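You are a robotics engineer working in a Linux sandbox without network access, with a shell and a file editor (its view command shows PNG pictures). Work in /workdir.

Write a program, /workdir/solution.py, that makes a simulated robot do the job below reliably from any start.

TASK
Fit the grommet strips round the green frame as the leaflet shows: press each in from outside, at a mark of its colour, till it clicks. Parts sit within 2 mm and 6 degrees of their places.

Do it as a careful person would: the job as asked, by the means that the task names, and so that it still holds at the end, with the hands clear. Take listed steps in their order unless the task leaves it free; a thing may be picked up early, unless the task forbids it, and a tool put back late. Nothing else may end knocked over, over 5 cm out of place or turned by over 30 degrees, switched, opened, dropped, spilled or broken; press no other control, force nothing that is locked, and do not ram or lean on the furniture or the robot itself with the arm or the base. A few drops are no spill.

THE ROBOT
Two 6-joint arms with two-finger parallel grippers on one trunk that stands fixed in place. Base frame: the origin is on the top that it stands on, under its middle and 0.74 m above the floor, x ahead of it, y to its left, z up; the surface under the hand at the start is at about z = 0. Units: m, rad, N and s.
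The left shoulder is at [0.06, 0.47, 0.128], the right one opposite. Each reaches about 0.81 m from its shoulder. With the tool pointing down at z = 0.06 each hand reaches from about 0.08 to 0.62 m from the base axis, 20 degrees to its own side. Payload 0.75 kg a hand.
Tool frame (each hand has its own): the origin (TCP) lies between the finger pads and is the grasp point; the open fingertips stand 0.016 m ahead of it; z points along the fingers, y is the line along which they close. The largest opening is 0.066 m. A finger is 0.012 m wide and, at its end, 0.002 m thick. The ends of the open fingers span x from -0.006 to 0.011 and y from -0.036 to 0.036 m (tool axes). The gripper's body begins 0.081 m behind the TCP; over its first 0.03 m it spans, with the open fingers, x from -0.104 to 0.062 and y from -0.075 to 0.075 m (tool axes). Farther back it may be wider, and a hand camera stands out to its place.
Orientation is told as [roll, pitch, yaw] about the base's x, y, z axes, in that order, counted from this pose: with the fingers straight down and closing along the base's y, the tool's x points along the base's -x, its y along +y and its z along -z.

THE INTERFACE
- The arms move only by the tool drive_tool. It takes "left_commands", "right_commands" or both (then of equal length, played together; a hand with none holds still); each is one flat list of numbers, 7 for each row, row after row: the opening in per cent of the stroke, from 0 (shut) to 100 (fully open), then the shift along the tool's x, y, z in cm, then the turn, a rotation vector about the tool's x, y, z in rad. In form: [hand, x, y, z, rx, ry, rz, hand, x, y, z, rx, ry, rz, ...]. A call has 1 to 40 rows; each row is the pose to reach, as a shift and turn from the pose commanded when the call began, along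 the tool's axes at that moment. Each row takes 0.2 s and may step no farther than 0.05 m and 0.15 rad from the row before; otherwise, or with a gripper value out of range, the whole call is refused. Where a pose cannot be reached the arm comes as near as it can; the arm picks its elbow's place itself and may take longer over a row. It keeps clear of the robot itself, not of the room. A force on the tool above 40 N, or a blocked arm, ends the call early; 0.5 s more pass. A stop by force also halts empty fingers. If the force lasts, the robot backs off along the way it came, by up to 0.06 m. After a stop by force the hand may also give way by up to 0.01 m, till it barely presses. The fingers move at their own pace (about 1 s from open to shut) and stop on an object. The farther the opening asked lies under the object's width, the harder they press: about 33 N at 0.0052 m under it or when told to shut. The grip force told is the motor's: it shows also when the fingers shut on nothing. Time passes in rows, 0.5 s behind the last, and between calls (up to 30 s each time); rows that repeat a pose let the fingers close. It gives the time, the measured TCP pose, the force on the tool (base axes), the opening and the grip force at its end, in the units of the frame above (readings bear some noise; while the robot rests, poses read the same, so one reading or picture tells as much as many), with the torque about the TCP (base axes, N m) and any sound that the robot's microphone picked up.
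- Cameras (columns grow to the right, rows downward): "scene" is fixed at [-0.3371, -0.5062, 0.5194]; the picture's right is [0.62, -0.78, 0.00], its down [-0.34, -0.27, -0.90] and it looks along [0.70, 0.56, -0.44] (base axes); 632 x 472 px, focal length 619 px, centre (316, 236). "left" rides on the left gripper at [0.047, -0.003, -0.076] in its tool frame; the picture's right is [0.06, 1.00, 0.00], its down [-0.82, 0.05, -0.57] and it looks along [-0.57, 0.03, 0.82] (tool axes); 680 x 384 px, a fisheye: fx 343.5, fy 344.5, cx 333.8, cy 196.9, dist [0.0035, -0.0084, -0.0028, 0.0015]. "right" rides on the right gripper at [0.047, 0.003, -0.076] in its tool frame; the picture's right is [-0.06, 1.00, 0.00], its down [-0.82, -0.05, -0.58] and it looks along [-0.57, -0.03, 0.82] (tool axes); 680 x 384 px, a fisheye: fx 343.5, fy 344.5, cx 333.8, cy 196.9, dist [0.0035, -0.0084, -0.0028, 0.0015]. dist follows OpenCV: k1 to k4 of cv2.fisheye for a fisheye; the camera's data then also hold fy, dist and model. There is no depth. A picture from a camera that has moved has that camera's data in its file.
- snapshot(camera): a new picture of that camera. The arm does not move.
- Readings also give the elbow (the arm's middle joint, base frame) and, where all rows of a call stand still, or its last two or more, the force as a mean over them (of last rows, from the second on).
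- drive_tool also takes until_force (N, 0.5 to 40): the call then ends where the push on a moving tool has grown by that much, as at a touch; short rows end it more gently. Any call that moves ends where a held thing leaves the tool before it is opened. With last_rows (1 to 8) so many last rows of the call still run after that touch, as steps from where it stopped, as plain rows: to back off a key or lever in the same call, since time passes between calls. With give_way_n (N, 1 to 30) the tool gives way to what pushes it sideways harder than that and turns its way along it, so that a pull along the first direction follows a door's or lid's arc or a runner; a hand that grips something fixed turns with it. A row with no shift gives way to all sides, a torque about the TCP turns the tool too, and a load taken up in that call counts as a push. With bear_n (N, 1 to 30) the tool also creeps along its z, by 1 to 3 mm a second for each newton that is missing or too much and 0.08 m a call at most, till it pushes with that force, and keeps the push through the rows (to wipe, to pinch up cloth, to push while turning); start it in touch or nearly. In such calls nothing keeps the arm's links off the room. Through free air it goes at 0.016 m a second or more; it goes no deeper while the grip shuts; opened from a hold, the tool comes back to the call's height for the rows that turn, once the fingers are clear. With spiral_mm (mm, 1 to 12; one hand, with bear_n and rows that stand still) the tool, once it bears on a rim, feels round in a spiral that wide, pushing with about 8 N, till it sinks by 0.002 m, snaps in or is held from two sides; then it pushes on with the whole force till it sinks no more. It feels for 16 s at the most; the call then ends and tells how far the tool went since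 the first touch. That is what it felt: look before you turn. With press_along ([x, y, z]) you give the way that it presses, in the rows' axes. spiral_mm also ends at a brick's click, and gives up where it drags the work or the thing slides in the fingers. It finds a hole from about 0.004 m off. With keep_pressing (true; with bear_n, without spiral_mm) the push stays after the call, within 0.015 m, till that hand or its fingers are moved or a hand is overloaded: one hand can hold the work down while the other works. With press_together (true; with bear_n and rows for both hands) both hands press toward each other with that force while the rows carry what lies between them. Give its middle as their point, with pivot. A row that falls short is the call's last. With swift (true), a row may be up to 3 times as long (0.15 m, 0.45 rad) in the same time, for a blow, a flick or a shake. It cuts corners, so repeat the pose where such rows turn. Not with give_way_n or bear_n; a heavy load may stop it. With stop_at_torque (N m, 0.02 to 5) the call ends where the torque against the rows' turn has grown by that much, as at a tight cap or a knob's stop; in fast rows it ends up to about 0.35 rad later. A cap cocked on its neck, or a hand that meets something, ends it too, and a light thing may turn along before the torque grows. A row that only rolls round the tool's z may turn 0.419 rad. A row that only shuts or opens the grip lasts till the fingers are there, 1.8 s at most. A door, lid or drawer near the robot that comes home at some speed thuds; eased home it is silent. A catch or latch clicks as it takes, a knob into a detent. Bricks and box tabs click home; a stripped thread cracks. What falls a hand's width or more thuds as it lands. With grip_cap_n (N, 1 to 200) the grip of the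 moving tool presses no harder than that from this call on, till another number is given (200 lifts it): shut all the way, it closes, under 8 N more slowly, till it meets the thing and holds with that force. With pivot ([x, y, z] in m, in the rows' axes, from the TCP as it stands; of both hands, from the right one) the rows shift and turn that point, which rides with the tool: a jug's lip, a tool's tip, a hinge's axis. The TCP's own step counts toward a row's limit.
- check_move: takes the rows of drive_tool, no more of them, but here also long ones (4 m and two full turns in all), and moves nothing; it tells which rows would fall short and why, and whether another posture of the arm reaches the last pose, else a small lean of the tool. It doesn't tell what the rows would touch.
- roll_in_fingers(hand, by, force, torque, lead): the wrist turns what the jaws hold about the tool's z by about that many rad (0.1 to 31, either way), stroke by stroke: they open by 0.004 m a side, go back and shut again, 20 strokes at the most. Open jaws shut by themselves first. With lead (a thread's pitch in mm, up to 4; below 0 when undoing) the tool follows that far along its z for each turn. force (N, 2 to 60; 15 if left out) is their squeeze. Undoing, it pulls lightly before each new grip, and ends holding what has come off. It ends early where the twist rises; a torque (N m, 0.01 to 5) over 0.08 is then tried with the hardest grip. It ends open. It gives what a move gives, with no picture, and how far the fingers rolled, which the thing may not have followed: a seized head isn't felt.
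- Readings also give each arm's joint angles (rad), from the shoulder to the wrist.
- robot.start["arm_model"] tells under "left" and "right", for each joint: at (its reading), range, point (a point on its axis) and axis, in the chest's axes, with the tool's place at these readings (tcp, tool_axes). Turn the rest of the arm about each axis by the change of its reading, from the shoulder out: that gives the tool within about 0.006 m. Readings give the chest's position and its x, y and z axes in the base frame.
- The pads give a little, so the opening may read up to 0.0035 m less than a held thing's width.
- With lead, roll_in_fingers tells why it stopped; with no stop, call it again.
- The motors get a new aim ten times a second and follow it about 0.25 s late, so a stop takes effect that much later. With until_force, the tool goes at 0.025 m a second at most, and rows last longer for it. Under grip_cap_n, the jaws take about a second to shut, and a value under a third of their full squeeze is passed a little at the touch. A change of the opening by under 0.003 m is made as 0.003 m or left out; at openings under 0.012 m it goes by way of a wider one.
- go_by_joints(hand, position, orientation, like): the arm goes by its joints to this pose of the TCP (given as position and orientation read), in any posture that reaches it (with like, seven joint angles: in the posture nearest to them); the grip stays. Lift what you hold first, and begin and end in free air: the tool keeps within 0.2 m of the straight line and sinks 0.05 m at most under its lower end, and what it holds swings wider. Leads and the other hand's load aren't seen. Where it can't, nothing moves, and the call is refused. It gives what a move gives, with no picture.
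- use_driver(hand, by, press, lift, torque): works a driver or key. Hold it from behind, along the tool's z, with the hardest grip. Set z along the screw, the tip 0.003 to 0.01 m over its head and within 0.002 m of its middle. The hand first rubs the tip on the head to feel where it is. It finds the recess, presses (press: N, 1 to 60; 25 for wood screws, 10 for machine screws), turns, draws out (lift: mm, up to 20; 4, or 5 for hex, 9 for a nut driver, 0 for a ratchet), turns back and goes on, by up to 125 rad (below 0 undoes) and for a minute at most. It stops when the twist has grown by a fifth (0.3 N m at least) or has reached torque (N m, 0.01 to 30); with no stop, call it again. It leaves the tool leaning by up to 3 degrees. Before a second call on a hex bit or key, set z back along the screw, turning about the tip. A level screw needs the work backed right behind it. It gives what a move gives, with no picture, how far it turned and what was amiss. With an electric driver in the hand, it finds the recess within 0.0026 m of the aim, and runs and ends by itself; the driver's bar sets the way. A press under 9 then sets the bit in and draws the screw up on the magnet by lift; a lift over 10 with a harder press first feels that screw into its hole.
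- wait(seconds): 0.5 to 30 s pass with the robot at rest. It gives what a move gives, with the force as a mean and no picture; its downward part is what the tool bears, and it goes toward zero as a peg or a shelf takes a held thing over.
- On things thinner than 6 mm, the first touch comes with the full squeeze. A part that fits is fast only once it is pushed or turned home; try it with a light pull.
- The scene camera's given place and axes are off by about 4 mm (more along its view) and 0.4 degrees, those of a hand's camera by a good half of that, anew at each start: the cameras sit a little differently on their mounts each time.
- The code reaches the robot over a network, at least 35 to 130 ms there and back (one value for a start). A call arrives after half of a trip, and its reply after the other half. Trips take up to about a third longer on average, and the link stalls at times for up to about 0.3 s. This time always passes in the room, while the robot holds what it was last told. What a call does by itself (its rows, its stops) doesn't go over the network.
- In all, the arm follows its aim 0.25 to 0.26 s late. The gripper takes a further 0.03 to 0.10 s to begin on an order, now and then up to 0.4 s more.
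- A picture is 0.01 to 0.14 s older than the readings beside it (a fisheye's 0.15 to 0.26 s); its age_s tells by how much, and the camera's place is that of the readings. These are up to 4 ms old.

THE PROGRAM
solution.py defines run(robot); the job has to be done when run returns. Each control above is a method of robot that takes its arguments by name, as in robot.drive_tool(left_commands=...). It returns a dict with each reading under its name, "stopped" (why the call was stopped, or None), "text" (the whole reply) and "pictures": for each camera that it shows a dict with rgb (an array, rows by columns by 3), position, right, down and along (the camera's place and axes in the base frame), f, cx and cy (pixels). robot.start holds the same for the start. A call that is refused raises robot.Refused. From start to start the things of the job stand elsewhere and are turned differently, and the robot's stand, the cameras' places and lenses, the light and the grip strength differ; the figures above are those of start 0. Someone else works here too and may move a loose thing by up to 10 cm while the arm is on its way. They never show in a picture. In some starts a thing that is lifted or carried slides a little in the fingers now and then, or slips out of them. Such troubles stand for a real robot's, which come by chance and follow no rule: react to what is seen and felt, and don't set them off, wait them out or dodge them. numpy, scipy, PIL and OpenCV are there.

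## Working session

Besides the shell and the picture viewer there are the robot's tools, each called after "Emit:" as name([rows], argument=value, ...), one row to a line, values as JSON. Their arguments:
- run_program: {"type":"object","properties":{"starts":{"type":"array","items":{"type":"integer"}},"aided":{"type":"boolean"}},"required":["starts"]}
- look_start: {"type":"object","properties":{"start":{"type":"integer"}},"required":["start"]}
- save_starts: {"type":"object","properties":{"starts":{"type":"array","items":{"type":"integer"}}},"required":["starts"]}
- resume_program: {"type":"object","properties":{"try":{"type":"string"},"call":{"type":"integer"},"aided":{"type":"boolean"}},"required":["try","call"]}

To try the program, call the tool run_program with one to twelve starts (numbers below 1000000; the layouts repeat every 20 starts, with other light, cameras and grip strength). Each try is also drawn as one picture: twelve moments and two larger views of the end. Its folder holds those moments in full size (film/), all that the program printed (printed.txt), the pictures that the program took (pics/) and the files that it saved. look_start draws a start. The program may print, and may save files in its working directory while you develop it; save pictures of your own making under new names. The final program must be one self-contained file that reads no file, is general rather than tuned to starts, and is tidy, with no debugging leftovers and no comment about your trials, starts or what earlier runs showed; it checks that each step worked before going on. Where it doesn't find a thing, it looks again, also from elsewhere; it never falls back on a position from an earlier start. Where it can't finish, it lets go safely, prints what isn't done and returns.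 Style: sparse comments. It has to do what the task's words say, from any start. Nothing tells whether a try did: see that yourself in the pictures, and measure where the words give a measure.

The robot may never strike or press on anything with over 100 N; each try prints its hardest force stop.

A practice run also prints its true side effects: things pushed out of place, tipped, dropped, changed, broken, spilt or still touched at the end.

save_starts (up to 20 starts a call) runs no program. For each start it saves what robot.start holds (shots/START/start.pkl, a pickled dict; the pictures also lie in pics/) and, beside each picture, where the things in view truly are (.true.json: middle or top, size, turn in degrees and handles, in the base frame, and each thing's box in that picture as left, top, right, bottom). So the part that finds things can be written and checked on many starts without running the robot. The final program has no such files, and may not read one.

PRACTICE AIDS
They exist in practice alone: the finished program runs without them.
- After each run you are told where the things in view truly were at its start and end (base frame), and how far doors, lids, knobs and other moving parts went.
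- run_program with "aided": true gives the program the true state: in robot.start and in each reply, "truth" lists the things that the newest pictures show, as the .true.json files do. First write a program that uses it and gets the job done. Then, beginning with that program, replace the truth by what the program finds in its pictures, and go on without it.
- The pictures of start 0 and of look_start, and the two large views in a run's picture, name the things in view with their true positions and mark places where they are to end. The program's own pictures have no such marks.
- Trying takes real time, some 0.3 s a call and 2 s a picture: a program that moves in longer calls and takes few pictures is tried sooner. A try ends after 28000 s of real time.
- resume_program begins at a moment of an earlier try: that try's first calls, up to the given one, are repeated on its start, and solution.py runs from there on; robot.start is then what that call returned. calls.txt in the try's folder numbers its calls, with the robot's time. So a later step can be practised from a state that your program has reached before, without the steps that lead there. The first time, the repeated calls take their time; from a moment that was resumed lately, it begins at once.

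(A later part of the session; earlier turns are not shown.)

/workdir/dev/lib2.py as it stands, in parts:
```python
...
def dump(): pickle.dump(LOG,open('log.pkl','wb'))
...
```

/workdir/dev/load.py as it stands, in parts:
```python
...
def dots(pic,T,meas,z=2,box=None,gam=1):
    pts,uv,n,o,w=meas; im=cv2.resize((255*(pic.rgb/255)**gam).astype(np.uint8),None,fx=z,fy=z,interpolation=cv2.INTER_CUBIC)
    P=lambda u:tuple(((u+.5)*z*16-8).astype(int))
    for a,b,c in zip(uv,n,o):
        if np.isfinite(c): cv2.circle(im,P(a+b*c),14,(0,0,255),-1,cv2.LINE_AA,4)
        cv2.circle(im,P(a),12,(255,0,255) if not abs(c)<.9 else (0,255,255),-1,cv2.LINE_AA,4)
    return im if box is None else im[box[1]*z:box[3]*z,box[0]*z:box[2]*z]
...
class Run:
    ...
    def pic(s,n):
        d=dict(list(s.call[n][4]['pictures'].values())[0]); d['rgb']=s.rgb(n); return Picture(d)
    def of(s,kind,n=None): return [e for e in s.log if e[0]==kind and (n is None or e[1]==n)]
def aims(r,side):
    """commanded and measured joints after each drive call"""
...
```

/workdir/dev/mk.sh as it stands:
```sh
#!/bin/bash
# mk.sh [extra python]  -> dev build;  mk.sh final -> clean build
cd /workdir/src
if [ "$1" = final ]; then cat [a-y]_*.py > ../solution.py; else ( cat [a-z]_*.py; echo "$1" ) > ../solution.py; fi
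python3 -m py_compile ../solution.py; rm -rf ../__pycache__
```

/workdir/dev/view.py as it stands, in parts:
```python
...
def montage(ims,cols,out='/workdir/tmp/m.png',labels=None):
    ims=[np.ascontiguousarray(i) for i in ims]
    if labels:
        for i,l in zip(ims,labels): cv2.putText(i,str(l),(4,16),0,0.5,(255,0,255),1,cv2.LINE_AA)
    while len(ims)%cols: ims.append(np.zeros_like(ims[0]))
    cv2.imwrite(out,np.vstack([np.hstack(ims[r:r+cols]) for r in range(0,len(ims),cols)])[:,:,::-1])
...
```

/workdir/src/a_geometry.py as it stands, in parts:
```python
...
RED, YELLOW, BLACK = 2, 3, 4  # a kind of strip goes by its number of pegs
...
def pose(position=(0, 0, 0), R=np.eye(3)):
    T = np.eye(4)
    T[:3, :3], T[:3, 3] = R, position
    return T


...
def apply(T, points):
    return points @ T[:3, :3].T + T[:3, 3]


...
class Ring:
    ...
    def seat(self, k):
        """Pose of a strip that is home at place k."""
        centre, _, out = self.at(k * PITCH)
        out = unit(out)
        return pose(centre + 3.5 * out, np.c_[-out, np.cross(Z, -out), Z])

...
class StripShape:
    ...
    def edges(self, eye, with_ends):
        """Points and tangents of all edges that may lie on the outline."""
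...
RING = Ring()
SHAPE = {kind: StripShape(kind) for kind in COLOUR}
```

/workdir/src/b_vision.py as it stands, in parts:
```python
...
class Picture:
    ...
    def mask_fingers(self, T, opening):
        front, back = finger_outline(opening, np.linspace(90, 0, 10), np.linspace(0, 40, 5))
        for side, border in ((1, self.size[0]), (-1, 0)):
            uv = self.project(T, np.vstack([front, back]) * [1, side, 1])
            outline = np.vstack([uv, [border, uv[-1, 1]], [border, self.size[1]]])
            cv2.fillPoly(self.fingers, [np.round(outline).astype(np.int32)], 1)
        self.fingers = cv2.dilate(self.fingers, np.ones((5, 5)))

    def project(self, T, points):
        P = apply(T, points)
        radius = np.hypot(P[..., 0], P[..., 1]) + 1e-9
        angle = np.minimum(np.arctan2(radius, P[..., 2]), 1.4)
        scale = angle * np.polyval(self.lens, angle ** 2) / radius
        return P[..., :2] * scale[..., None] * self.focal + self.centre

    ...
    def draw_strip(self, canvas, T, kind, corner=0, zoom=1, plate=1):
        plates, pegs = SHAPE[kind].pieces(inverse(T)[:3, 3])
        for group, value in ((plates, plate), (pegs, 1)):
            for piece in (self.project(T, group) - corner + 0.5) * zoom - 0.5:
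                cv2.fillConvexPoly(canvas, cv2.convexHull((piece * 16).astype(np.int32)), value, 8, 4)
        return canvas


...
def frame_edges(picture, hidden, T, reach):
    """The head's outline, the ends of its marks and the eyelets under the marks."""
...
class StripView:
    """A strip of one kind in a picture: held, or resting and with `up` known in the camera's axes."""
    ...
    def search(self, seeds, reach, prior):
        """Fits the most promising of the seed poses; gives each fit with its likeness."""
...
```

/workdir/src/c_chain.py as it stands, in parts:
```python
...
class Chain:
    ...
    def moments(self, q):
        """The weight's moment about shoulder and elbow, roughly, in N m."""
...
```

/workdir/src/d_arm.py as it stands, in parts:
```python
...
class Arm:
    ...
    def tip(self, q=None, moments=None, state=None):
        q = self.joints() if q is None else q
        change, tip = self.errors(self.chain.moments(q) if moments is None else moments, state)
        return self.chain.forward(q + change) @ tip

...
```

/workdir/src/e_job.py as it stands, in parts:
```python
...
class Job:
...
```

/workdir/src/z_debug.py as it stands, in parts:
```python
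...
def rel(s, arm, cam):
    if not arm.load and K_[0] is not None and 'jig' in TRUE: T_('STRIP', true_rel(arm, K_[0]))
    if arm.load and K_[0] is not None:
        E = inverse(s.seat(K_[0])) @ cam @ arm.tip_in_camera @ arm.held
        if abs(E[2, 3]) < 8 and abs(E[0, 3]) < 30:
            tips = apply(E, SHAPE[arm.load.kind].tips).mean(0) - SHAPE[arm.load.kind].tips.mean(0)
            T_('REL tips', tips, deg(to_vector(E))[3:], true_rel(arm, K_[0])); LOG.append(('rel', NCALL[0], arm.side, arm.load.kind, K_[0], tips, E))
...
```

```bash
cd /workdir; cat > dev/t74.py <<'E'
from load import *
# RUN calls...: picture with frame fit + held fit dots
r=Run(sys.argv[1]); ims=[]
for n in map(int,sys.argv[2:]):
    e=r.of('frame',n)[0]; guess,prior,entered,load_,w=e[11]; tip=e[7]; p=r.pic(n); p.mask_fingers(tip,w); hidden=np.zeros_like(p.fingers)
    for kind,k in entered: p.draw_strip(hidden,guess@RING.seat(k)@pose(-X),kind)
    if load_: p.draw_strip(hidden,tip@load_[1],load_[0])
    hidden=cv2.dilate(hidden,np.ones((7,7)))|p.fingers
    T=e[4]; m=frame_edges(p,hidden,T,3)
    if load_:
        m2=StripView(p,load_[0]).edges(tip@load_[1],3); m=[np.concatenate(c) for c in zip(m,m2)]
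    u=p.project(tip,np.zeros(3)).astype(int)
    ims.append(dots(p,T,m,4,(max(u[0]-160,0),max(u[1]-120,0),u[0]+160,u[1]+40),.7))
montage(ims,1)
E
cd dev; python3 t74.py 039_start34 631 646
```

```text
(no output)
```

View /workdir/tmp/m.png

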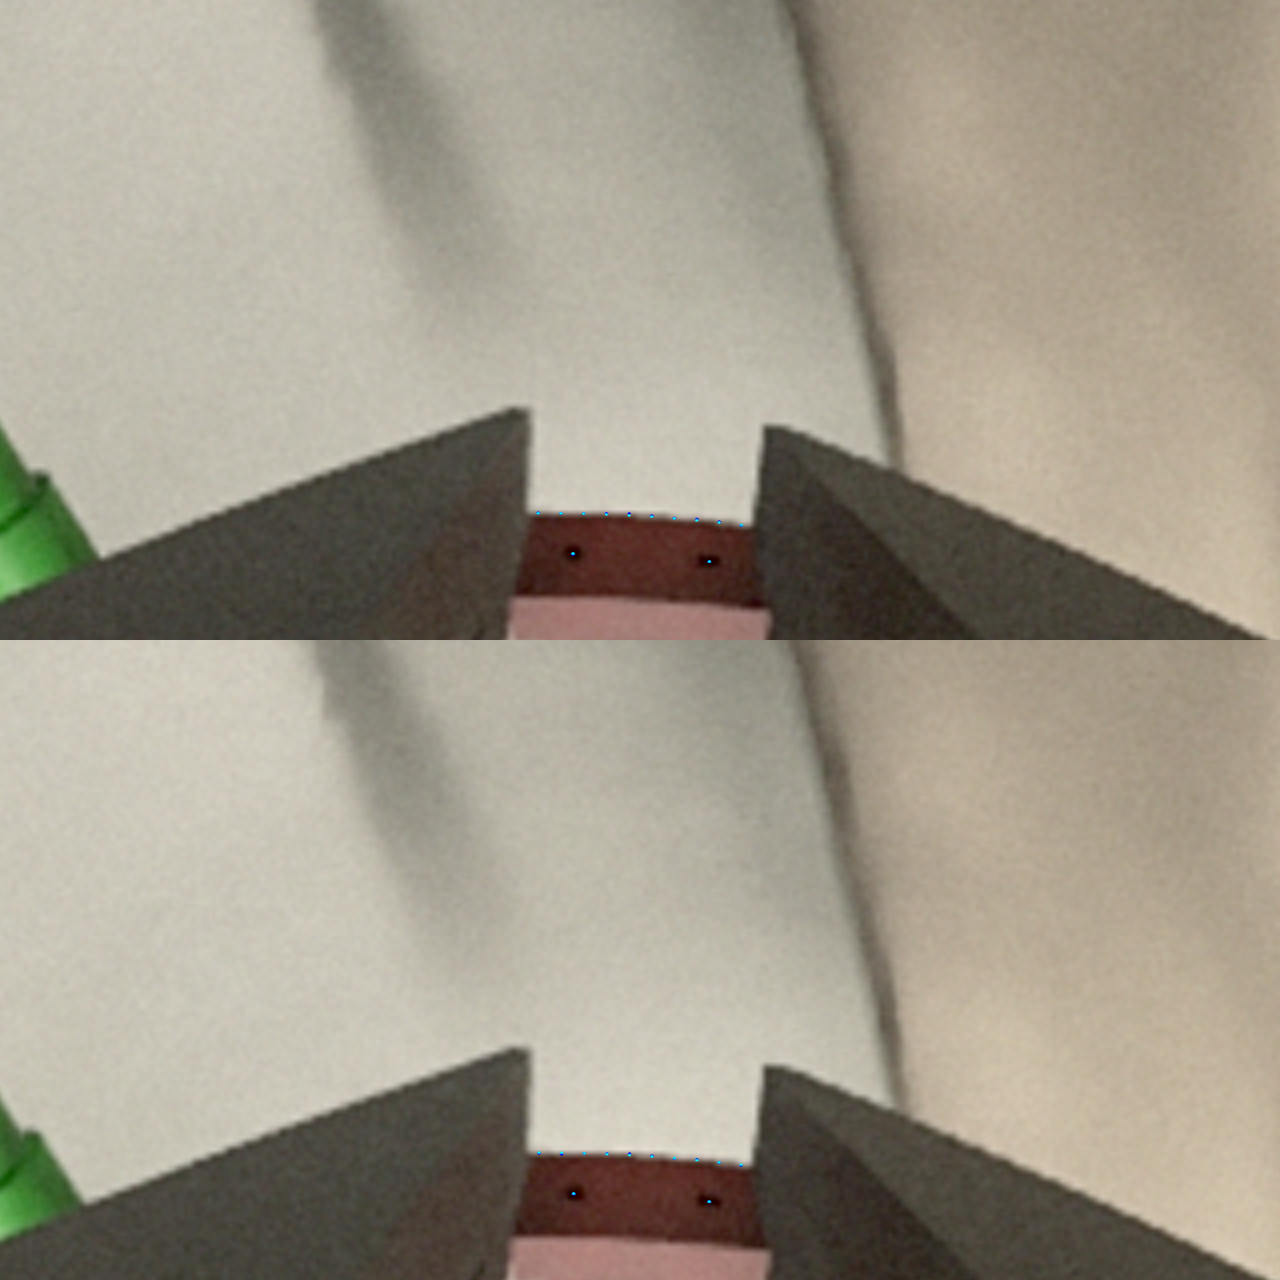

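```bash
cd /workdir/dev; sed -i 's/max(u\[1\]-120,0),u\[0\]+160,u\[1\]+40/max(u[1]-10,0),u[0]+160,u[1]+140/' t74.py; python3 t74.py 039_start34 631 646
```

```text
(no output)
```

View /workdir/tmp/m.png

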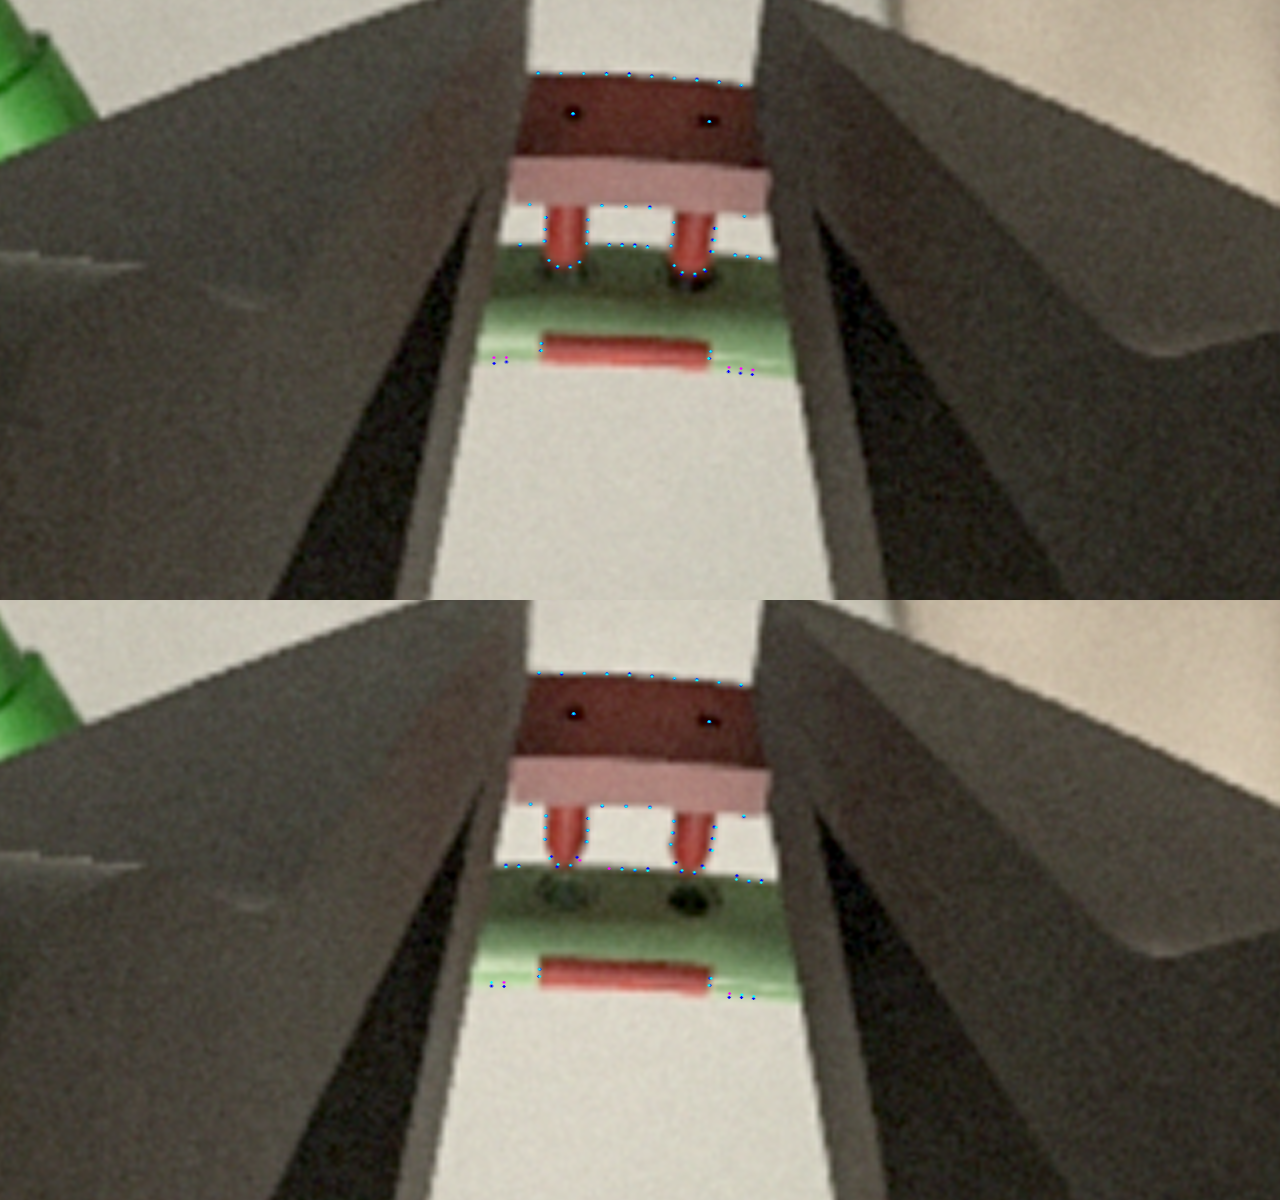

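```bash
cd /workdir/dev; cat > t75.py <<'E'
import re,glob,sys,numpy as np,pickle
NUD=((0,0.4),(0,0.4),(0,1.1),(0,-0.3),(0,1.7),(0,-0.9),(0.7,0.4),(-0.7,0.4))
rows=[]
def vec(s): return [float(x) for x in s.split()]
for pre in sys.argv[1:]:
  for d in sorted(glob.glob(f'/workdir/runs/{pre}*')):
    st=d.split('start')[-1]
    for l in open(d+'/trace.txt'):
        if '=====' in l: col,k=l.split()[3:5]
        if 'INSERT' in l: arm=l.split()[3][0]; i=0
        if 'REL tips' in l: rel=vec(re.search(r'tips \[(.*?)\]',l)[1]); adv=None
        if ' advance ' in l: adv=vec(re.search(r'advance \[(.*?)\]',l)[1])
        m=re.search(r'press 0 0 x (\S+) \[(.*?)\]',l)
        if m: end=vec(m[2]); x=float(m[1])
        m=re.search(r'PUSH gap (\S+) lead (\S+) lean (\S+)',l)
        if m:
            n=NUD[i]; i+=1
            rows.append((int(st),arm,col,float(k),float(m[3]),float(m[1]),-x,rel[1],rel[2],adv[1]+n[0],adv[2]+n[1],end[0]+n[0],end[1]+n[1],i,int(l.split()[0])))
pickle.dump(rows,open('/workdir/tmp/push.pkl','wb'))
for st in sorted({r[0] for r in rows}):
  for arm in 'rl':
    R=[r for r in rows if r[0]==st and r[1]==arm]
    ok=[r for r in R if r[5]<4]; bad=[r for r in R if r[5]>=4]
    print(st,arm,'OK',' '.join('%.1f/%.1f'%(r[6],r[12]) for r in ok),'| BAD',' '.join('%.1f/%.1f'%(r[6],r[12]) for r in bad))
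ok=np.array([r[4:13] for r in rows if r[5]<4 and r[4]<0]); print(len(ok),ok.mean(0).round(2),ok.std(0).round(2),np.corrcoef(ok[:,2],ok[:,8])[0,1],np.polyfit(ok[:,2],ok[:,8],1))
E
python3 t75.py 038 039
```

```text
2 r OK 2.4/-0.2 2.0/-0.5 2.2/-0.4 1.8/0.1 | BAD 
2 l OK 3.1/1.2 1.2/0.8 2.3/1.7 2.7/1.4 1.7/0.4 1.9/-0.2 2.6/1.5 2.1/0.6 2.1/-0.2 2.5/1.3 | BAD 10.0/0.8 9.0/0.7
3 r OK 1.8/0.1 2.7/0.1 1.9/-0.4 2.5/-0.2 1.9/-0.2 | BAD 3.4/-0.8 4.5/-0.5 9.8/0.4 10.0/-1.1 10.0/1.3 10.0/-1.4 9.8/-0.5 10.4/-1.7 8.7/-0.2 9.9/-0.4 10.0/-0.2 8.5/-0.0 10.7/-1.1 10.9/0.2 10.6/-1.2
3 l OK 2.9/0.5 1.8/0.6 3.5/0.9 2.8/0.6 2.8/0.7 3.8/0.9 3.2/0.7 3.3/1.2 2.8/0.9 | BAD 11.3/2.3 10.3/0.1 10.4/0.1 9.6/0.6 10.1/0.3
7 r OK 1.9/0.1 2.1/0.3 2.0/0.3 1.7/-0.0 2.4/0.3 | BAD 
7 l OK 2.9/1.2 2.9/1.2 2.7/1.2 2.3/0.1 2.2/-0.2 3.3/1.1 2.9/1.1 2.3/-0.1 3.0/-0.8 | BAD -0.9/1.2 9.9/0.8 9.5/0.3
13 r OK 2.4/0.5 2.4/0.3 1.8/0.3 1.9/0.0 2.0/-0.0 2.0/-0.2 | BAD 10.2/-0.7 10.7/-1.0 9.9/0.1 10.5/-1.0
13 l OK 0.9/0.8 1.1/0.5 1.4/0.7 2.4/0.1 1.7/1.1 1.9/1.3 2.1/0.4 2.9/0.7 | BAD 10.5/1.2 10.4/0.3
21 r OK 2.6/0.1 2.5/-0.7 2.4/-0.1 2.6/0.5 | BAD 
21 l OK 1.8/0.9 1.4/0.6 3.1/1.5 3.1/1.7 1.7/-0.2 2.1/-0.1 3.5/2.0 3.4/1.2 1.6/-0.3 2.6/0.3 | BAD 1.0/0.8 1.0/0.5 9.1/3.4 4.0/2.3 10.5/1.0 10.6/0.4
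26 r OK 1.6/0.2 2.2/0.6 2.6/0.2 2.2/0.0 2.0/0.5 1.5/0.1 | BAD 8.8/-0.4 8.5/0.2 10.6/0.1 8.7/-0.2
26 l OK 2.8/0.8 2.9/0.3 2.8/0.3 2.4/-0.1 3.0/0.6 2.7/0.1 3.1/-0.2 3.0/0.3 | BAD 2.4/2.0
28 r OK 0.9/-0.3 1.1/-0.4 1.8/-0.3 1.7/-0.0 | BAD 
28 l OK 2.6/0.7 3.1/1.6 0.8/0.3 2.8/1.0 3.5/1.5 1.9/-0.7 1.6/-1.0 2.7/1.5 3.0/0.9 2.1/0.2 2.9/1.5 | BAD 0.8/0.8 0.5/0.3 8.8/3.2 0.0/0.2 8.0/11.7 0.2/0.4 10.1/2.0
30 r OK 1.4/0.6 1.6/0.6 1.1/-0.2 1.4/0.2 1.6/0.2 | BAD 7.8/-1.7 8.1/0.2
30 l OK 2.8/1.8 1.8/0.2 2.4/1.2 2.5/0.2 2.5/0.3 2.0/0.4 3.3/1.4 2.8/0.7 2.9/1.2 | BAD 7.0/2.0 9.5/0.2 10.9/0.5
32 r OK 2.0/0.9 1.6/1.0 1.4/0.1 1.3/0.1 1.6/0.4 | BAD 9.5/0.3 7.6/0.7
32 l OK 1.8/1.8 1.5/0.6 1.4/0.7 2.1/0.0 2.1/0.2 2.0/1.0 1.8/0.6 1.9/-0.2 1.3/-0.3 | BAD 
34 r OK 1.8/0.3 1.9/0.0 2.2/0.1 2.3/0.2 | BAD 10.2/-0.5 9.2/-0.7 10.4/-1.7 8.9/-0.5
34 l OK 2.7/1.9 2.8/1.2 2.7/2.0 3.0/1.4 2.2/1.2 1.8/0.1 3.1/1.6 2.8/0.5 2.6/0.7 2.4/0.6 | BAD 1.2/1.4 10.6/0.5 11.3/1.1 11.4/-0.4 10.7/0.9 11.3/-0.6 11.0/1.4 11.6/-0.5 10.9/0.2 11.3/-1.7 10.3/0.7 10.8/-0.3 11.1/1.0 11.0/0.0 10.1/1.4 11.4/-1.6 11.5/-0.3 9.7/0.6
35 r OK 2.1/0.5 2.2/0.6 1.6/0.2 1.6/0.2 1.9/0.2 1.3/-0.6 | BAD 9.0/-0.3 8.6/-0.7
35 l OK 1.0/0.1 0.1/0.3 1.6/0.6 2.0/0.1 1.9/0.9 2.5/1.2 2.1/0.4 1.9/-0.1 | BAD 9.4/0.3
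39 r OK 3.1/1.0 2.5/0.1 2.5/0.0 2.0/-0.1 2.2/0.4 1.8/-0.0 2.0/0.0 | BAD 10.5/-0.2
39 l OK 3.0/1.6 2.5/0.7 2.7/-0.4 2.8/1.1 2.3/-0.5 2.8/0.1 1.7/-0.8 | BAD 9.7/1.9 9.6/1.3
144 [-0.14  2.22  2.25 -0.05  0.48  0.01  0.39  0.03  0.38] [0.02 0.58 0.57 0.62 0.75 0.44 0.52 0.47 0.59] 0.5219935377323441 [ 0.54035128 -0.83484837]
```

```bash
cd /workdir/dev; cat > t76.py <<'E'
import pickle,numpy as np
rows=pickle.load(open('/workdir/tmp/push.pkl','rb'))
for arm in 'rl':
  for k in (23,29,35,-35,-29,-23,17.5,12.5,-17.5,-12.5,8,4,-8,-4):
    R=[r for r in rows if r[1]==arm and r[3]==k]
    ok=np.array([r[4:13] for r in R if r[5]<4]); bad=np.array([r[4:13] for r in R if 7<r[5]<13]); first=[r[5]<4 for r in R if r[13]==1]
    if len(ok): print(arm,k,'n',len(ok),'first %d/%d'%(sum(first),len(first)),'lean %.2f gap %.1f±%.1f  y %.1f±%.1f z %.1f±%.1f | relz %.1f±%.1f advz %.1f'%(ok[:,0].mean(),ok[:,2].mean(),ok[:,2].std(),ok[:,7].mean(),ok[:,7].std(),ok[:,8].mean(),ok[:,8].std(),ok[:,4].mean(),ok[:,4].std(),ok[:,6].mean()), '| bad n %d gap %.1f y %.1f±%.1f z %.1f±%.1f relz %.1f'%(len(bad),bad[:,2].mean(),bad[:,7].mean(),bad[:,7].std(),bad[:,8].mean(),bad[:,8].std(),bad[:,4].mean()) if len(bad) else '')
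E
python3 t76.py
```

```text
r 23 n 1 first 1/1 lean 0.45 gap 3.1±0.0  y 1.6±0.0 z 1.0±0.0 | relz -0.4±0.0 advz 0.7 
r 29 n 8 first 3/9 lean -0.11 gap 2.0±0.4  y -0.0±0.7 z 0.4±0.3 | relz 0.3±0.4 advz 0.2 | bad n 16 gap 9.1 y -0.3±0.7 z -0.6±0.8 relz -0.1
r 35 n 12 first 7/12 lean -0.15 gap 2.1±0.5  y 0.0±0.6 z 0.3±0.4 | relz 0.4±0.8 advz 0.5 | bad n 13 gap 9.2 y -0.3±0.4 z -0.3±0.5 relz 0.1
r -35 n 12 first 12/12 lean -0.15 gap 1.8±0.5  y 0.1±0.3 z -0.1±0.3 | relz 0.2±0.3 advz 0.1 
r -29 n 12 first 12/12 lean -0.15 gap 2.0±0.4  y 0.2±0.3 z -0.0±0.2 | relz 0.5±0.5 advz 0.1 
r -23 n 12 first 11/12 lean -0.15 gap 2.0±0.3  y 0.3±0.2 z 0.2±0.2 | relz 0.4±0.3 advz 0.3 | bad n 1 gap 9.0 y 0.4±0.0 z -0.3±0.0 relz 0.5
r -17.5 n 4 first 3/4 lean -0.15 gap 1.7±0.3  y 0.3±0.5 z -0.2±0.3 | relz 0.4±0.6 advz -0.1 | bad n 1 gap 8.6 y 0.3±0.0 z -0.7±0.0 relz 1.3
l 23 n 12 first 9/11 lean 0.23 gap 2.4±0.8  y -0.0±0.4 z 1.1±0.6 | relz 0.7±0.5 advz 0.7 | bad n 1 gap 7.0 y 0.1±0.0 z 2.0±0.0 relz 0.1
l 29 n 4 first 2/5 lean 0.28 gap 1.5±0.8  y 0.6±1.5 z 0.7±0.3 | relz 0.5±0.3 advz 0.4 | bad n 1 gap 8.8 y -0.7±0.0 z 3.2±0.0 relz 1.4
l 17.5 n 12 first 7/12 lean 0.04 gap 2.2±0.9  y -0.0±0.7 z 0.9±0.6 | relz 0.7±0.8 advz 0.7 | bad n 3 gap 10.3 y -1.5±0.3 z 2.1±0.2 relz 0.8
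l 12.5 n 12 first 11/12 lean -0.12 gap 2.5±0.7  y -0.3±0.5 z 1.0±0.4 | relz 0.7±1.1 advz 0.8 | bad n 2 gap 9.7 y -0.1±0.1 z 0.5±0.2 relz 0.8
l -17.5 n 8 first 8/8 lean -0.14 gap 2.2±0.4  y 0.0±0.3 z 0.2±0.5 | relz 0.3±0.4 advz 0.1 
l -12.5 n 12 first 12/12 lean -0.15 gap 2.2±0.4  y -0.1±0.2 z -0.0±0.4 | relz -0.0±0.5 advz 0.1 
l 8 n 12 first 11/12 lean -0.13 gap 2.7±0.6  y -0.2±0.5 z 1.1±0.4 | relz 0.7±0.8 advz 1.1 | bad n 1 gap 10.6 y -1.0±0.0 z 0.5±0.0 relz 0.1
l 4 n 12 first 7/13 lean -0.13 gap 2.7±0.5  y 0.1±0.6 z 0.8±0.5 | relz 0.8±0.9 advz 0.6 | bad n 21 gap 10.8 y 0.6±0.5 z 0.3±0.8 relz 0.3
l -8 n 12 first 9/12 lean -0.14 gap 2.4±0.5  y -0.1±0.4 z 0.2±0.4 | relz 0.4±0.7 advz 0.4 | bad n 4 gap 10.0 y 0.3±0.3 z 0.5±0.5 relz 0.7
l -4 n 12 first 10/12 lean -0.13 gap 2.5±0.5  y 0.0±0.4 z 0.4±0.8 | relz 0.9±0.9 advz 0.3 | bad n 4 gap 9.7 y 0.2±0.4 z 0.6±0.2 relz 1.1
```

```bash
cd /workdir; awk '$1>=690 && $1<=748' runs/039_start34/trace.txt | grep -E "frame|REL|advance|PUSH|press" | cut -c1-110 | sed 's/  */ /g' | tail -42
```

```text
 707 1480.3 frame l True [-0.37 -0.04 0.2 -0.02 -0. -0.06] 17.00 0.94 m2 0
 707 1480.3 REL tips [-11.39 1.79 2.81] [-0.24 -0.79 0.3 ] 
 709 1482.8 frame l True [ 0.45 0.19 0.11 -0. -0.01 0.17] 19.00 0.86 m2 0
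 709 1482.8 REL tips [-12.25 0.74 -0.28] [ 0.02 -0.25 0.19] 
 710 1484.0 advance [-4.72 1.15 -0.67] F [-6.9 7.9 1.1]
 711 1485.4 press 0 0 x -10.84 [ 0.48 -0.67] F [-4.2 4.4 -0.8]
 711 1485.4 PUSH gap 10.72 lead 0.38 lean -0.14
 714 1490.3 frame l True [-0.12 -0.01 -0.06 0.01 0.01 -0. ] 19.00 0.90 m2 0
 714 1490.3 REL tips [-12.32 0.5 0.98] [-0.08 -0.94 0.05] 
 715 1491.7 advance [-5.1 1.27 -0.09] F [-4.5 6.5 1.3]
 716 1493.0 press 0 0 x -11.09 [ 1.24 -0.09] F [-0.2 2.4 1.9]
 716 1493.0 PUSH gap 11.10 lead 0.53 lean -0.13
 719 1497.9 frame l True [-0.09 -0.17 -0.1 0. 0. -0.14] 36.00 0.84 m2 0
 719 1497.9 REL tips [-12.59 -0.43 -0.24] [ 0.05 -0.3 0.44] 
 720 1499.2 advance [-4.85 0.69 0.22] F [-7.1 8.3 -0.3]
 721 1500.6 press 0 0 x -10.99 [0.11 0.32] F [-5. 3.4 -0.9]
 721 1500.6 PUSH gap 10.85 lead 0.39 lean -0.14
 724 1505.5 frame l True [ 0.08 0.23 -0.15 0.02 -0.01 -0.06] 19.00 0.86 m2 0
 724 1505.5 REL tips [-13.35 0.31 2.26] [-0.13 -1.03 0.13] 
 725 1506.8 advance [-4.05 0.18 -0.31] F [-6.8 6.4 -0.8]
 726 1508.2 press 0 0 x -10.05 [ 0.15 -0.31] F [-4. 2.9 0.7]
 726 1508.2 PUSH gap 10.05 lead 0.74 lean -0.13
 729 1513.1 frame l True [-0.27 0.05 0.11 -0. 0. -0.02] 36.00 0.86 m2 0
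 729 1513.1 REL tips [-12.15 0.31 -2.16] [-0.1 0.05 0.39] 
 731 1515.6 frame l True [ 0.08 -0.11 -0.03 0. 0.02 0.08] 39.00 0.91 m2 0
 731 1515.6 REL tips [-12.12 -0.75 -1.4 ] [-0.19 0.39 0.44] 
 733 1518.1 frame l True [-0.01 -0.19 0.33 -0.04 0.01 0.06] 36.00 0.88 m2 1
 733 1518.1 REL tips [-12.29 0.65 -1.62] [0.06 0.17 0.28] 
 734 1519.4 advance [-5.5 1.27 -0.66] F [-5.3 7.9 -1.1]
 735 1520.7 press 0 0 x -11.41 [ 1.29 -0.66] F [-1.3 1.8 0.6]
 735 1520.7 PUSH gap 11.50 lead 0.37 lean -0.15
 738 1525.5 frame l True [ 0.28 0.16 -0.06 0.01 -0.02 -0.04] 19.00 0.86 m2 0
 738 1525.5 REL tips [-13.46 0.32 2.27] [-0.16 -1.24 0.21] 
 740 1528.0 frame l True [-0.11 0.01 -0.01 0. 0.01 -0.02] 16.00 0.84 m2 0
 740 1528.0 REL tips [-12.27 1.46 0.71] [-0.07 -0.88 0.33] 
 741 1529.3 advance [-5.55 2.07 -0.59] F [-4.4 6.3 -0.2]
 742 1530.7 press 0 0 x -11.51 [ 2.53 -0.68] F [0. 1.5 2.4]
 742 1530.7 PUSH gap inf lead 0.75 lean -0.13
 745 1535.2 frame l True [-0.17 0.27 -0.1 0.02 0.01 -0. ] 21.00 0.88 m2 0
 745 1535.2 REL tips [-12.51 -0.53 1.05] [-0.14 -0.95 0.25] 
 747 1537.7 frame l True [ 0.68 -0.38 0.33 -0.06 -0.1 0.01] 28.00 0.93 m2 3
 747 1537.7 REL tips [-12.23 0.99 -1. ] [-0.16 0.29 0.58] 
```

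```bash
cd /workdir; awk '$1>=108 && $1<=150' runs/039_start28/trace.txt | grep -vE "come" | cut -c1-130 | sed 's/  */ /g' | head -60
```

```text
 108 242.8 spot [ 1.59 -2.09 -0.86 -0.17 -0.08 0.72] 0.80
 110 247.4 advance [ 0.24 -0.03 0.73] F [ 0.3 -0.3 3.2]
 110 247.4 landed [ 0.35 -0.2 -0.66]
 111 249.4 grip l 0.00 -> 34.90
 113 250.7 held [-7.88 -0.04 -1.31] lean 0.29 lead 0.14 d [-0.12 0.05 0.05 -0.22 -0. 0.08] 183.00 0.81
 113 250.7 INSERT left 29
 114 255.8 travel l [ 0.28 1.07 -0.36] droop [-0.46 -0.11]
 115 255.8 held [-7.94 -0.08 -0.58] lean 0.30 lead -0.25 d [ 0.05 0.02 -0.63 0.09 -0.72 -0.15] 186.00 0.83
 115 255.8 frame l True [ 0.69 0.44 -0.79 0.14 0.05 0.15] 29.00 1.00 m2 1
 119 263.3 held [-7.96 -0.09 -0.61] lean 0.30 lead -0.27 d [ 0.02 0.02 0.01 -0.06 0.18 0.09] 186.00 0.83
 119 263.3 frame l True [-0.63 0.95 0.28 0.13 0.05 -0.01] 58.00 0.91 m2 2
 119 263.3 REL tips [-13.15 -0.11 0.28] [0.08 0.11 0.22] 
 120 264.6 advance [ 0.24 0.18 -0.1 ] F [ 9.8 -13.7 0.1]
 121 266.0 press 2 0 x -3.99 [0.28 0.33] F [ 17.3 -21.5 -2.4]
 122 267.2 press 5 0 x -3.62 [0.44 0.33] F [ 13.4 -15.6 -5.6]
 123 268.7 press 0 0 x -0.77 [2.77 0.4 ] F [ -4.1 6.5 -10.9]
 123 268.7 PUSH gap inf lead -0.27 lean 0.30
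 126 274.9 held [-7.9 -0.03 -0.27] lean 0.30 lead -0.43 d [-0.06 -0.02 -0.35 -0.05 0.05 0.21] 174.00 0.77
 126 274.9 frame l True [-2.13 -0.75 0.12 -0.07 0.08 -0.25] 63.00 0.94 m2 25
 126 274.9 REL tips [-13.79 -2.85 0.01] [-0.18 0.25 0.63] 
 128 277.8 held [-7.89 -0.03 -0.37] lean 0.30 lead -0.39 d [-0.01 0.01 0.07 -0.02 0.16 0.08] 177.00 0.79
 128 277.8 frame l True [ 4.47 6.05 0.08 -0.01 -0.02 1.09] 24.00 0.49 m2 5
 128 277.8 REL tips [-12.79 -0.69 0.09] [-0.03 0.38 1.03] 
 129 280.2 advance [-0.73 0.19 -0.04] F [ 10.3 -13.2 -0.7]
 130 281.6 press 2 0 x -2.89 [ 0.57 -0.21] F [ 13.6 -17. -0.9]
 131 283.0 press 0 0 x -0.48 [ 3.71 -0.14] F [ -5.6 7.1 -12.1]
 131 283.0 PUSH gap inf lead -0.39 lean 0.30
 134 289.1 held [-7.92 -0.07 -0.15] lean 0.31 lead -0.43 d [ 0.03 0. -0.09 0.05 -0.93 -0.23] 171.00 0.76
 134 289.1 frame l True [-2.76 0.86 0.2 -0.02 -0.03 3.65] 46.00 0.67 m2 14
 134 289.1 REL tips [-14.28 -4.1 1.19] [-0.02 -0.69 0.98] 
 136 292.9 held [-7.93 -0.07 -0.11] lean 0.31 lead -0.50 d [ 0.01 -0. -0.09 0.07 0.3 -0.03] 177.00 0.79
 136 292.9 frame l True [ 0.06 0.15 -0.09 0.04 -0.01 -0.03] 56.00 0.90 m2 0
 136 292.9 REL tips [-13. -0.58 1.4 ] [-0.04 -0.09 1.09] 
 137 294.2 advance [-3.81 -0.39 0.22] F [ 14.5 -16.8 -2.3]
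 138 295.4 press 0 0 x -8.76 [-0.68 2.11] F [-2.9 5.9 -8.3]
 138 295.4 PUSH gap 9.81 lead -0.50 lean 0.31
 141 301.2 held [-7. -0.09 -0.94] lean 0.13 lead -0.33 d [-0.87 -0.02 -0.4 0.17 9.99 -0.31] 219.00 0.83
 141 301.2 frame l True [ 3.67 5.29 0.06 -0. -0.01 1.39] 25.00 0.47 m2 5
 141 301.2 REL tips [-14. -0.9 -2.45] [0.09 9.56 0.83] 
 143 305.6 held [-7.08 -0.09 -0.75] lean 0.14 lead -0.48 d [ 0.08 0.02 -0.17 -0.15 -0.08 0.14] 204.00 0.77
 143 305.6 frame l True [-0.33 0.63 -0.02 0.09 0.07 -0.05] 67.00 0.96 m2 0
 143 305.6 REL tips [-13.68 -0.07 0.12] [-0.24 0.01 0.07] 
 144 306.9 advance [-0.35 0.17 0.13] F [ 13.1 -17.7 2.1]
 145 308.3 press 2 0 x -1.97 [0.21 0.52] F [ 3. -1.9 -9. ]
 146 309.5 press 0 0 x -0.03 [3.37 0.52] F [ -9.7 13.3 -12.7]
 146 309.5 PUSH gap inf lead -0.48 lean 0.14
 149 315.2 held [-7.15 -0.07 -0.69] lean 0.16 lead -0.45 d [ 0.05 -0.01 0.1 0.03 -1.26 0.08] 213.00 0.81
 149 315.2 frame l True [-2.95 -0.32 0.07 -0.02 0. -0.56] 71.00 1.00 m2 1
 149 315.2 REL tips [-14.82 -3.87 1.8 ] [-0.47 -1.37 0.63] 
```

```bash
cd /workdir; cat > /tmp/x.py <<'E'
PLACES = [(RED, 4)]
CHECK_PUSH = True
Job.NUDGES = ((0, -0.4), (0, 0.4), (0, 1.1), (0, 1.8), (0, 2.5), (0, 3.2), (0, 3.9), (0,0.4))
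Job.kept_its_place = lambda s, arm: False
E
dev/mk.sh "$(cat /tmp/x.py)"; cd dev; cat > t77.py <<'E'
from load import *
r=Run(sys.argv[1]); ch,out=aims(r,sys.argv[2])
for n in range(int(sys.argv[3]),int(sys.argv[4])+1):
    if n in out:
        a,q,F=out[n]
        if n==int(sys.argv[3]): q0=q; print(q0, 'bend',q0[2]-ch.straight,'mom',ch.moments(q))
        print(n,'cmd',np.round((a-q0)*1000,1),'got',np.round((q-q0)*1000,1),'lag',np.round((a-q)*1000,1),F)
E
python3 t77.py 039_start28 left 118 125; python3 t77.py 039_start28 left 143 146; grep come ../runs/039_start28/trace.txt | awk '$1>=116 && $1<=125'
```

```text
[ 0.94  0.69  1.   -0.07  1.13 -2.86] bend 0.8028364564528744 mom [9.02 4.16]
118 cmd [  5.3 -26.2  13.9  -5.3  -9.6   5.5] got [0. 0. 0. 0. 0. 0.] lag [  5.3 -26.2  13.9  -5.3  -9.6   5.5] [ 10.4 -13.8   0.9]
120 cmd [  8.5 -59.3  72.7  -8.6 -34.6   9.2] got [  2.9 -33.8  60.   -1.9 -25.9   5.2] lag [  5.5 -25.5  12.7  -6.7  -8.7   4.1] [  9.8 -13.7   0.1]
121 cmd [ 13.6 -81.4 114.8  -8.7 -47.8  13.3] got [  4.7 -55.   99.9  -6.2 -61.3   5.8] lag [  8.9 -26.4  15.   -2.5  13.5   7.5] [ 17.3 -21.5  -2.4]
122 cmd [ 17.8 -79.  114.6  -6.8 -40.3  13.5] got [  5.7 -56.  101.6  -8.  -61.5   5.7] lag [ 12.1 -23.   13.1   1.2  21.2   7.8] [ 13.4 -15.6  -5.6]
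123 cmd [  9.4 -69.1  90.1  -9.2 -42.1  10.8] got [  8.9 -57.  100.2  -2.3 -48.2   4.3] lag [  0.5 -12.1 -10.1  -6.9   6.1   6.5] [ -4.1   6.5 -10.9]
124 cmd [  4.6 -16.   -4.1  -6.4  -1.9   2.7] got [-1.1  6.  -9.9 -2.6  3.7 -1.1] lag [  5.7 -22.    5.8  -3.8  -5.5   3.8] [ 10.3 -14.3   0.6]
125 cmd [  5.9 -27.5  15.5  -6.7  -9.8   3.6] got [ 0.4 -3.6  6.  -1.2 -3.1  0.1] lag [  5.5 -23.9   9.5  -5.4  -6.7   3.6] [ 10.3 -14.8   0.3]
 117  260.8   come [-0.58 -0.31 -1.49] trim [ 1 -7  9 -1 -6  3]
 118  263.3   come [0.41 0.13 0.19] trim [ 1 -7  9 -3 -8  2]
 124  272.1   come [ 0.88 -0.59  0.03] trim [ 1 -5  6 -2 -6  1]
 125  274.9   come [0.03 0.16 0.02] trim [ 1 -5  5 -3 -6  0]Traceback (most recent call last):
  File "/workdir/dev/t77.py", line 7, in <module>
    print(n,'cmd',np.round((a-q0)*1000,1),'got',np.round((q-q0)*1000,1),'lag',np.round((a-q)*1000,1),F)
                              ^^
NameError: name 'q0' is not defined. Did you mean: 'q'?
```

Emit:
run_program(starts=[34], aided=true)

```text
start 34: the program ran to its end; ended at 921 s after 652 calls; force stops 0; side effects: none; picture: runs/040_start34/film.png
truly, at the start (base frame, m): frame jig middle [0.34, 0.309, 0.049], turned -90.0 degrees; short grommet strip middle [0.258, -0.313, 0.013], turned -90.0 degrees; short grommet strip middle [0.258, -0.251, 0.013], turned -90.0 degrees; medium grommet strip middle [0.316, -0.313, 0.013], turned -90.0 degrees; medium grommet strip middle [0.316, -0.251, 0.013], turned -90.0 degrees; long grommet strip middle [0.373, -0.302, 0.013], turned -90.0 degrees; long grommet strip middle [0.373, -0.22, 0.013], turned -90.0 degrees; long grommet strip middle [0.373, -0.138, 0.013], turned -90.0 degrees; long grommet strip middle [0.418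, -0.302, 0.013], turned -90.0 degrees; long grommet strip middle [0.418, -0.22, 0.013], turned -90.0 degrees; long grommet strip middle [0.418, -0.138, 0.013], turned -90.0 degrees; medium grommet strip middle [0.316, -0.189, 0.013], turned -90.0 degrees; medium grommet strip middle [0.316, -0.127, 0.013], turned -90.0 degrees; short grommet strip middle [0.258, -0.189, 0.013], turned -90.0 degrees; short grommet strip middle [0.258, -0.127, 0.013], turned -90.0 degrees; grommet strip board middle [0.325, -0.22, 0.006], turned -90.0 degrees
truly, at the end (base frame, m): frame jig middle [0.34, 0.309, 0.049], turned -90.0 degrees; short grommet strip middle [0.258, -0.313, 0.013], turned -90.0 degrees; short grommet strip middle [0.258, -0.251, 0.013], turned -90.0 degrees; medium grommet strip middle [0.316, -0.313, 0.013], turned -90.0 degrees; medium grommet strip middle [0.316, -0.251, 0.013], turned -90.0 degrees; long grommet strip middle [0.373, -0.302, 0.013], turned -90.0 degrees; long grommet strip middle [0.373, -0.22, 0.013], turned -90.0 degrees; long grommet strip middle [0.373, -0.138, 0.013], turned -90.0 degrees; long grommet strip middle [0.418, -0.302, 0.013], turned -90.0 degrees; long grommet strip middle [0.418, -0.22, 0.013], turned -90.0 degrees; long grommet strip middle [0.418, -0.138, 0.013], turned -90.0 degrees; medium grommet strip middle [0.316, -0.189, 0.013], turned -90.0 degrees; medium grommet strip middle [0.316, -0.127, 0.013], turned -90.0 degrees; short grommet strip middle [0.258, -0.189, 0.013], turned -90.0 degrees; short grommet strip middle [0.377, 0.212, 0.085], turned 159.0 degrees; grommet strip board middle [0.325, -0.22, 0.006], turned -90.0 degrees
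The red strip for hole 4: the pegs did not find their holes.
The red strip for hole 4: the pegs did not find their holes.
The red strip for hole 4: the pegs did not find their holes.
The red strip for hole 4: the pegs did not find their holes.
The red strip for hole 4: the pegs did not find their holes.
calls 652 sim 920.7 real 529 cpu 33 done 1 troubles 5
```

```bash
cd /workdir; grep -E "REL|advance|PUSH|press" runs/040_start34/trace.txt | awk '/REL/ { r=$0; sub(/.*tips/,"",r); sub(/\] \[.*TRUE/,"] T",r); sub(/yaw.*/,"",r); if (adv) { printf " -> %s", r; adv=0 } else last=r } / advance / { if (last!="" ) {printf "\n%s %s", $1, last; adv=1; last=""} } /PUSH/ {printf " gap %s",$5}' | sed 's/  */ /g' | head -30
```

```text
54 [-12.25 0.2 0.53] T [-9.4 0.7 -1. ] -> [-9.94 0.07 0.26] T [-8.1 0.1 -1. ] gap 10.50
63 [-12.86 0.27 0.14] T [-10.4 0.3 -1. ] -> [-9.96 0.79 -0.06] T [-7.6 1.4 -1. ] gap 10.40
72 [-12.96 -0.33 0.13] T [-11.3 -0. -1. ] -> [-10.12 0.89 0.24] T [-7.6 1.4 -1. ] gap 10.51
79 [-12.77 0.1 2.31] T [-10.4 0.3 1. ] -> [-8.83 0.14 1.4 ] T [-6.3 0.8 0. ] gap 3.01
94 [-13.69 0.43 2.19] T [-11.7 0.9 1. ] -> [-8.72 0.36 1.64] T [-7.2 0.4 1. ] gap 2.98
105 [-13.09 0.82 3.11] T [-10.7 1.3 1. ] -> [-6.11 0.33 1.85] T [-4. 0.5 0. ] gap 3.24
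118 [-11.85 0.11 3.69] T [-9.4 0.7 2. ] -> [-9.75 0.42 2.43] T [-7.2 0.4 1. ] gap 10.62
131 [-12.78 0.56 1.12] T [-10.7 1.3 0. ] -> [-10.58 0.71 0.24] T [-7.6 1.4 -1. ] gap 11.14
141 [-10.55 0.76 0.34] T [-7.6 1.4 -1. ] -> [-13.99 0.69 -0.85] T [-11.7 0.9 -2. ] gap 11.29
168 [-12.93 0.09 0.69] T [-10.4 0.3 -1. ] -> [-10.01 0.74 0.32] T [-7.6 1.4 -1. ] gap 10.43
177 [-12.67 0.75 1.01] T [-10.7 1.3 0. ] -> [-9.1 0.52 0.75] T [-7.2 0.4 0. ] gap 9.69
184 [-11.94 0.41 1.68] T [-9.8 1.6 0. ] -> [-7.13 -0.04 1.06] T [-5. 0.2 0. ] gap 2.96
197 [-13.83 0.26 2.15] T [-11.7 0.9 0. ] -> [-6.14 0.05 1.83] T [-4. 0.5 0. ] gap 3.32
208 [-12.6 -0.59 2.44] T [-10.4 0.3 1. ] -> [-4.36 -0.01 1.97] T [-2.8 -0. 0. ] gap 3.01
219 [-11.57 0.05 2.98] T [-9.4 0.7 2. ] -> [-10.11 0.91 2.36] T [-7.6 1.4 1. ] gap 10.69
232 [-12.25 0.64 -1.41] T [-10.7 1.3 -2. ] -> [-10.64 1.04 -1.22] T [-8.5 1. -2. ] gap 10.92
242 [-10.69 1.1 -1.24] T [-8.5 1. -2. ] -> [-13.11 -0.16 -0.37] T [-11.3 -0. -1. ] gap 10.43
269 [-12.12 -0.2 -0.34] T [-9.4 0.7 -2. ] -> [-11.25 1.2 -0.71] T [-8.5 1. -2. ] gap 11.66
276 [-12.25 -0.72 1.06] T [-9.1 -0.3 -1. ] -> [-9.47 0.46 1.43] T [-7.2 0.4 0. ] gap 10.01
283 [-12.06 -0.37 0.81] T [-9.4 0.7 -1. ] -> [-9.6 0.34 0.99] T [-7.6 1.4 -1. ] gap 10.36
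292 [-12.63 0.37 2.11] T [-10.7 1.3 0. ] -> [-9.58 0.56 1.18] T [-7.2 0.4 -1. ] gap 9.89
301 [-13.26 -0.56 2.4 ] T [-11.3 -0. 1. ] -> [-7.26 -0.12 1.42] T [-5. 0.2 0. ] gap 3.18
316 [-11.16 -0.59 3.75] T [-9.1 -0.3 3. ] -> [-10.91 1.33 3. ] T [-8.8 2. 2. ] gap 11.40
323 [-12.41 0.53 -0.28] T [-10.7 1.3 -1. ] -> [-8.85 0.45 0.39] T [-7.2 0.4 0. ] gap 2.83
339 [-2.64 0.39 0.66] T [-0.9 0.6 0. ] -> [-12.87 -0.9 -1.67] T [-10. -0.6 -3. ] 
363 [-11.22 -0.46 0.03] T [-8.1 0.1 -2. ] -> [-11.26 1.14 -1.97] T [-8.8 2. -4. ] gap 11.77
370 [-11.8 -0.13 0.55] T [-9.4 0.7 -1. ] -> [-9.92 0.54 0.79] T [-7.6 1.4 -1. ] gap 10.38
377 [-12. -0.54 1.31] T [-10. -0.6 0. ] -> [-9.06 0.46 1.26] T [-7.2 0.4 0. ] gap 3.00
392 [-12.4 0.06 1.34] T [-10.4 0.3 0. ] -> [-8.97 0.48 1.26] T [-7.2 0.4 0. ] gap 2.97
```

```bash
cd /workdir/dev; cat > t78.py <<'E'
from load import *
rows=pickle.load(open('/workdir/tmp/push.pkl','rb')); out=[]
for d in sorted(glob.glob('/workdir/runs/03[89]_*')):
    st=int(d.split('start')[-1]); S,log=pickle.load(open(d+'/log.pkl','rb'))
    ins=[int(l.split()[0]) for l in open(d+'/trace.txt') if 'INSERT' in l]
    for r in rows:
        if r[0]!=st or r[5]>=4: continue
        n=r[-1]; n0=max(i for i in ins if i<=n)
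        H=[e for e in log if e[0]=='held' and n0<=e[1]<=n]; kind=H[0][3]
        tip=lambda e: apply(e[5],SHAPE[kind].tips.mean(0))
        R=H[-1][5][:3,:3]
        d0=(tip(H[0])-tip(H[-1]))@R; d1=(tip(H[1])-tip(H[-1]))@R
        out.append((st,r[1]=='l',r[3],kind,r[4],r[13],r[6],r[12],d0[0],d0[2],d1[0],d1[2]))
o=np.array(out); pickle.dump(o,open('/workdir/tmp/o.pkl','wb'))
for name,m in (('right',o[:,1]==0),('l far black',(o[:,1]==1)&(o[:,2]>20)),('l far yel',(o[:,1]==1)&(o[:,2]>10)&(o[:,2]<20)),('l far red',(o[:,1]==1)&(o[:,2]>0)&(o[:,2]<10)),('l near yel',(o[:,1]==1)&(o[:,2]<-10)),('l near red',(o[:,1]==1)&(o[:,2]>-10)&(o[:,2]<0))):
    q=o[m&(o[:,5]==1)]; f=lambda v:'%.2f±%.2f'%(v.mean(),v.std())
    print(name,len(q),'z last',f(q[:,7]),'first',f(q[:,7]+q[:,9]),'second',f(q[:,7]+q[:,11]),'| gap',f(q[:,6]),f(q[:,6]-q[:,8]),f(q[:,6]-q[:,10]))
# prediction from nearest earlier success
for w in (0,.5,.7,1):
  err=[]
  for st in set(o[:,0]):
    q=o[o[:,0]==st]
    for i,r in enumerate(q):
        e=[p for p in q[:i] if p[1]==r[1] and abs(p[2]-r[2])<7]
        if e: p=min(e,key=lambda p:abs(p[2]-r[2])); err.append(r[7]-(0.4+w*(p[7]-0.4)))
  print(w,len(err),np.mean(err).round(2),np.std(err).round(2))
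E
python3 t78.py
```

```text
right 49 z last 0.07±0.30 first 0.28±0.36 second 0.22±0.32 | gap 1.97±0.43 2.07±0.47 1.99±0.44
l far black 11 z last 0.90±0.53 first 1.07±0.58 second 0.88±0.53 | gap 1.96±0.86 1.93±0.91 1.92±0.88
l far yel 18 z last 0.97±0.53 first 0.73±0.58 second 0.74±0.48 | gap 2.24±0.87 2.13±0.83 2.11±0.80
l far red 18 z last 0.87±0.52 first 0.30±0.63 second 0.36±0.51 | gap 2.63±0.60 2.34±0.58 2.41±0.58
l near yel 20 z last 0.06±0.46 first 0.37±0.35 second 0.18±0.42 | gap 2.18±0.36 2.32±0.32 2.15±0.37
l near red 19 z last 0.18±0.59 first 0.09±0.49 second 0.03±0.42 | gap 2.34±0.52 2.31±0.56 2.28±0.54
0 121 0.11 0.62
0.5 121 0.05 0.47
0.7 121 0.03 0.47
1 121 -0.0 0.53
```

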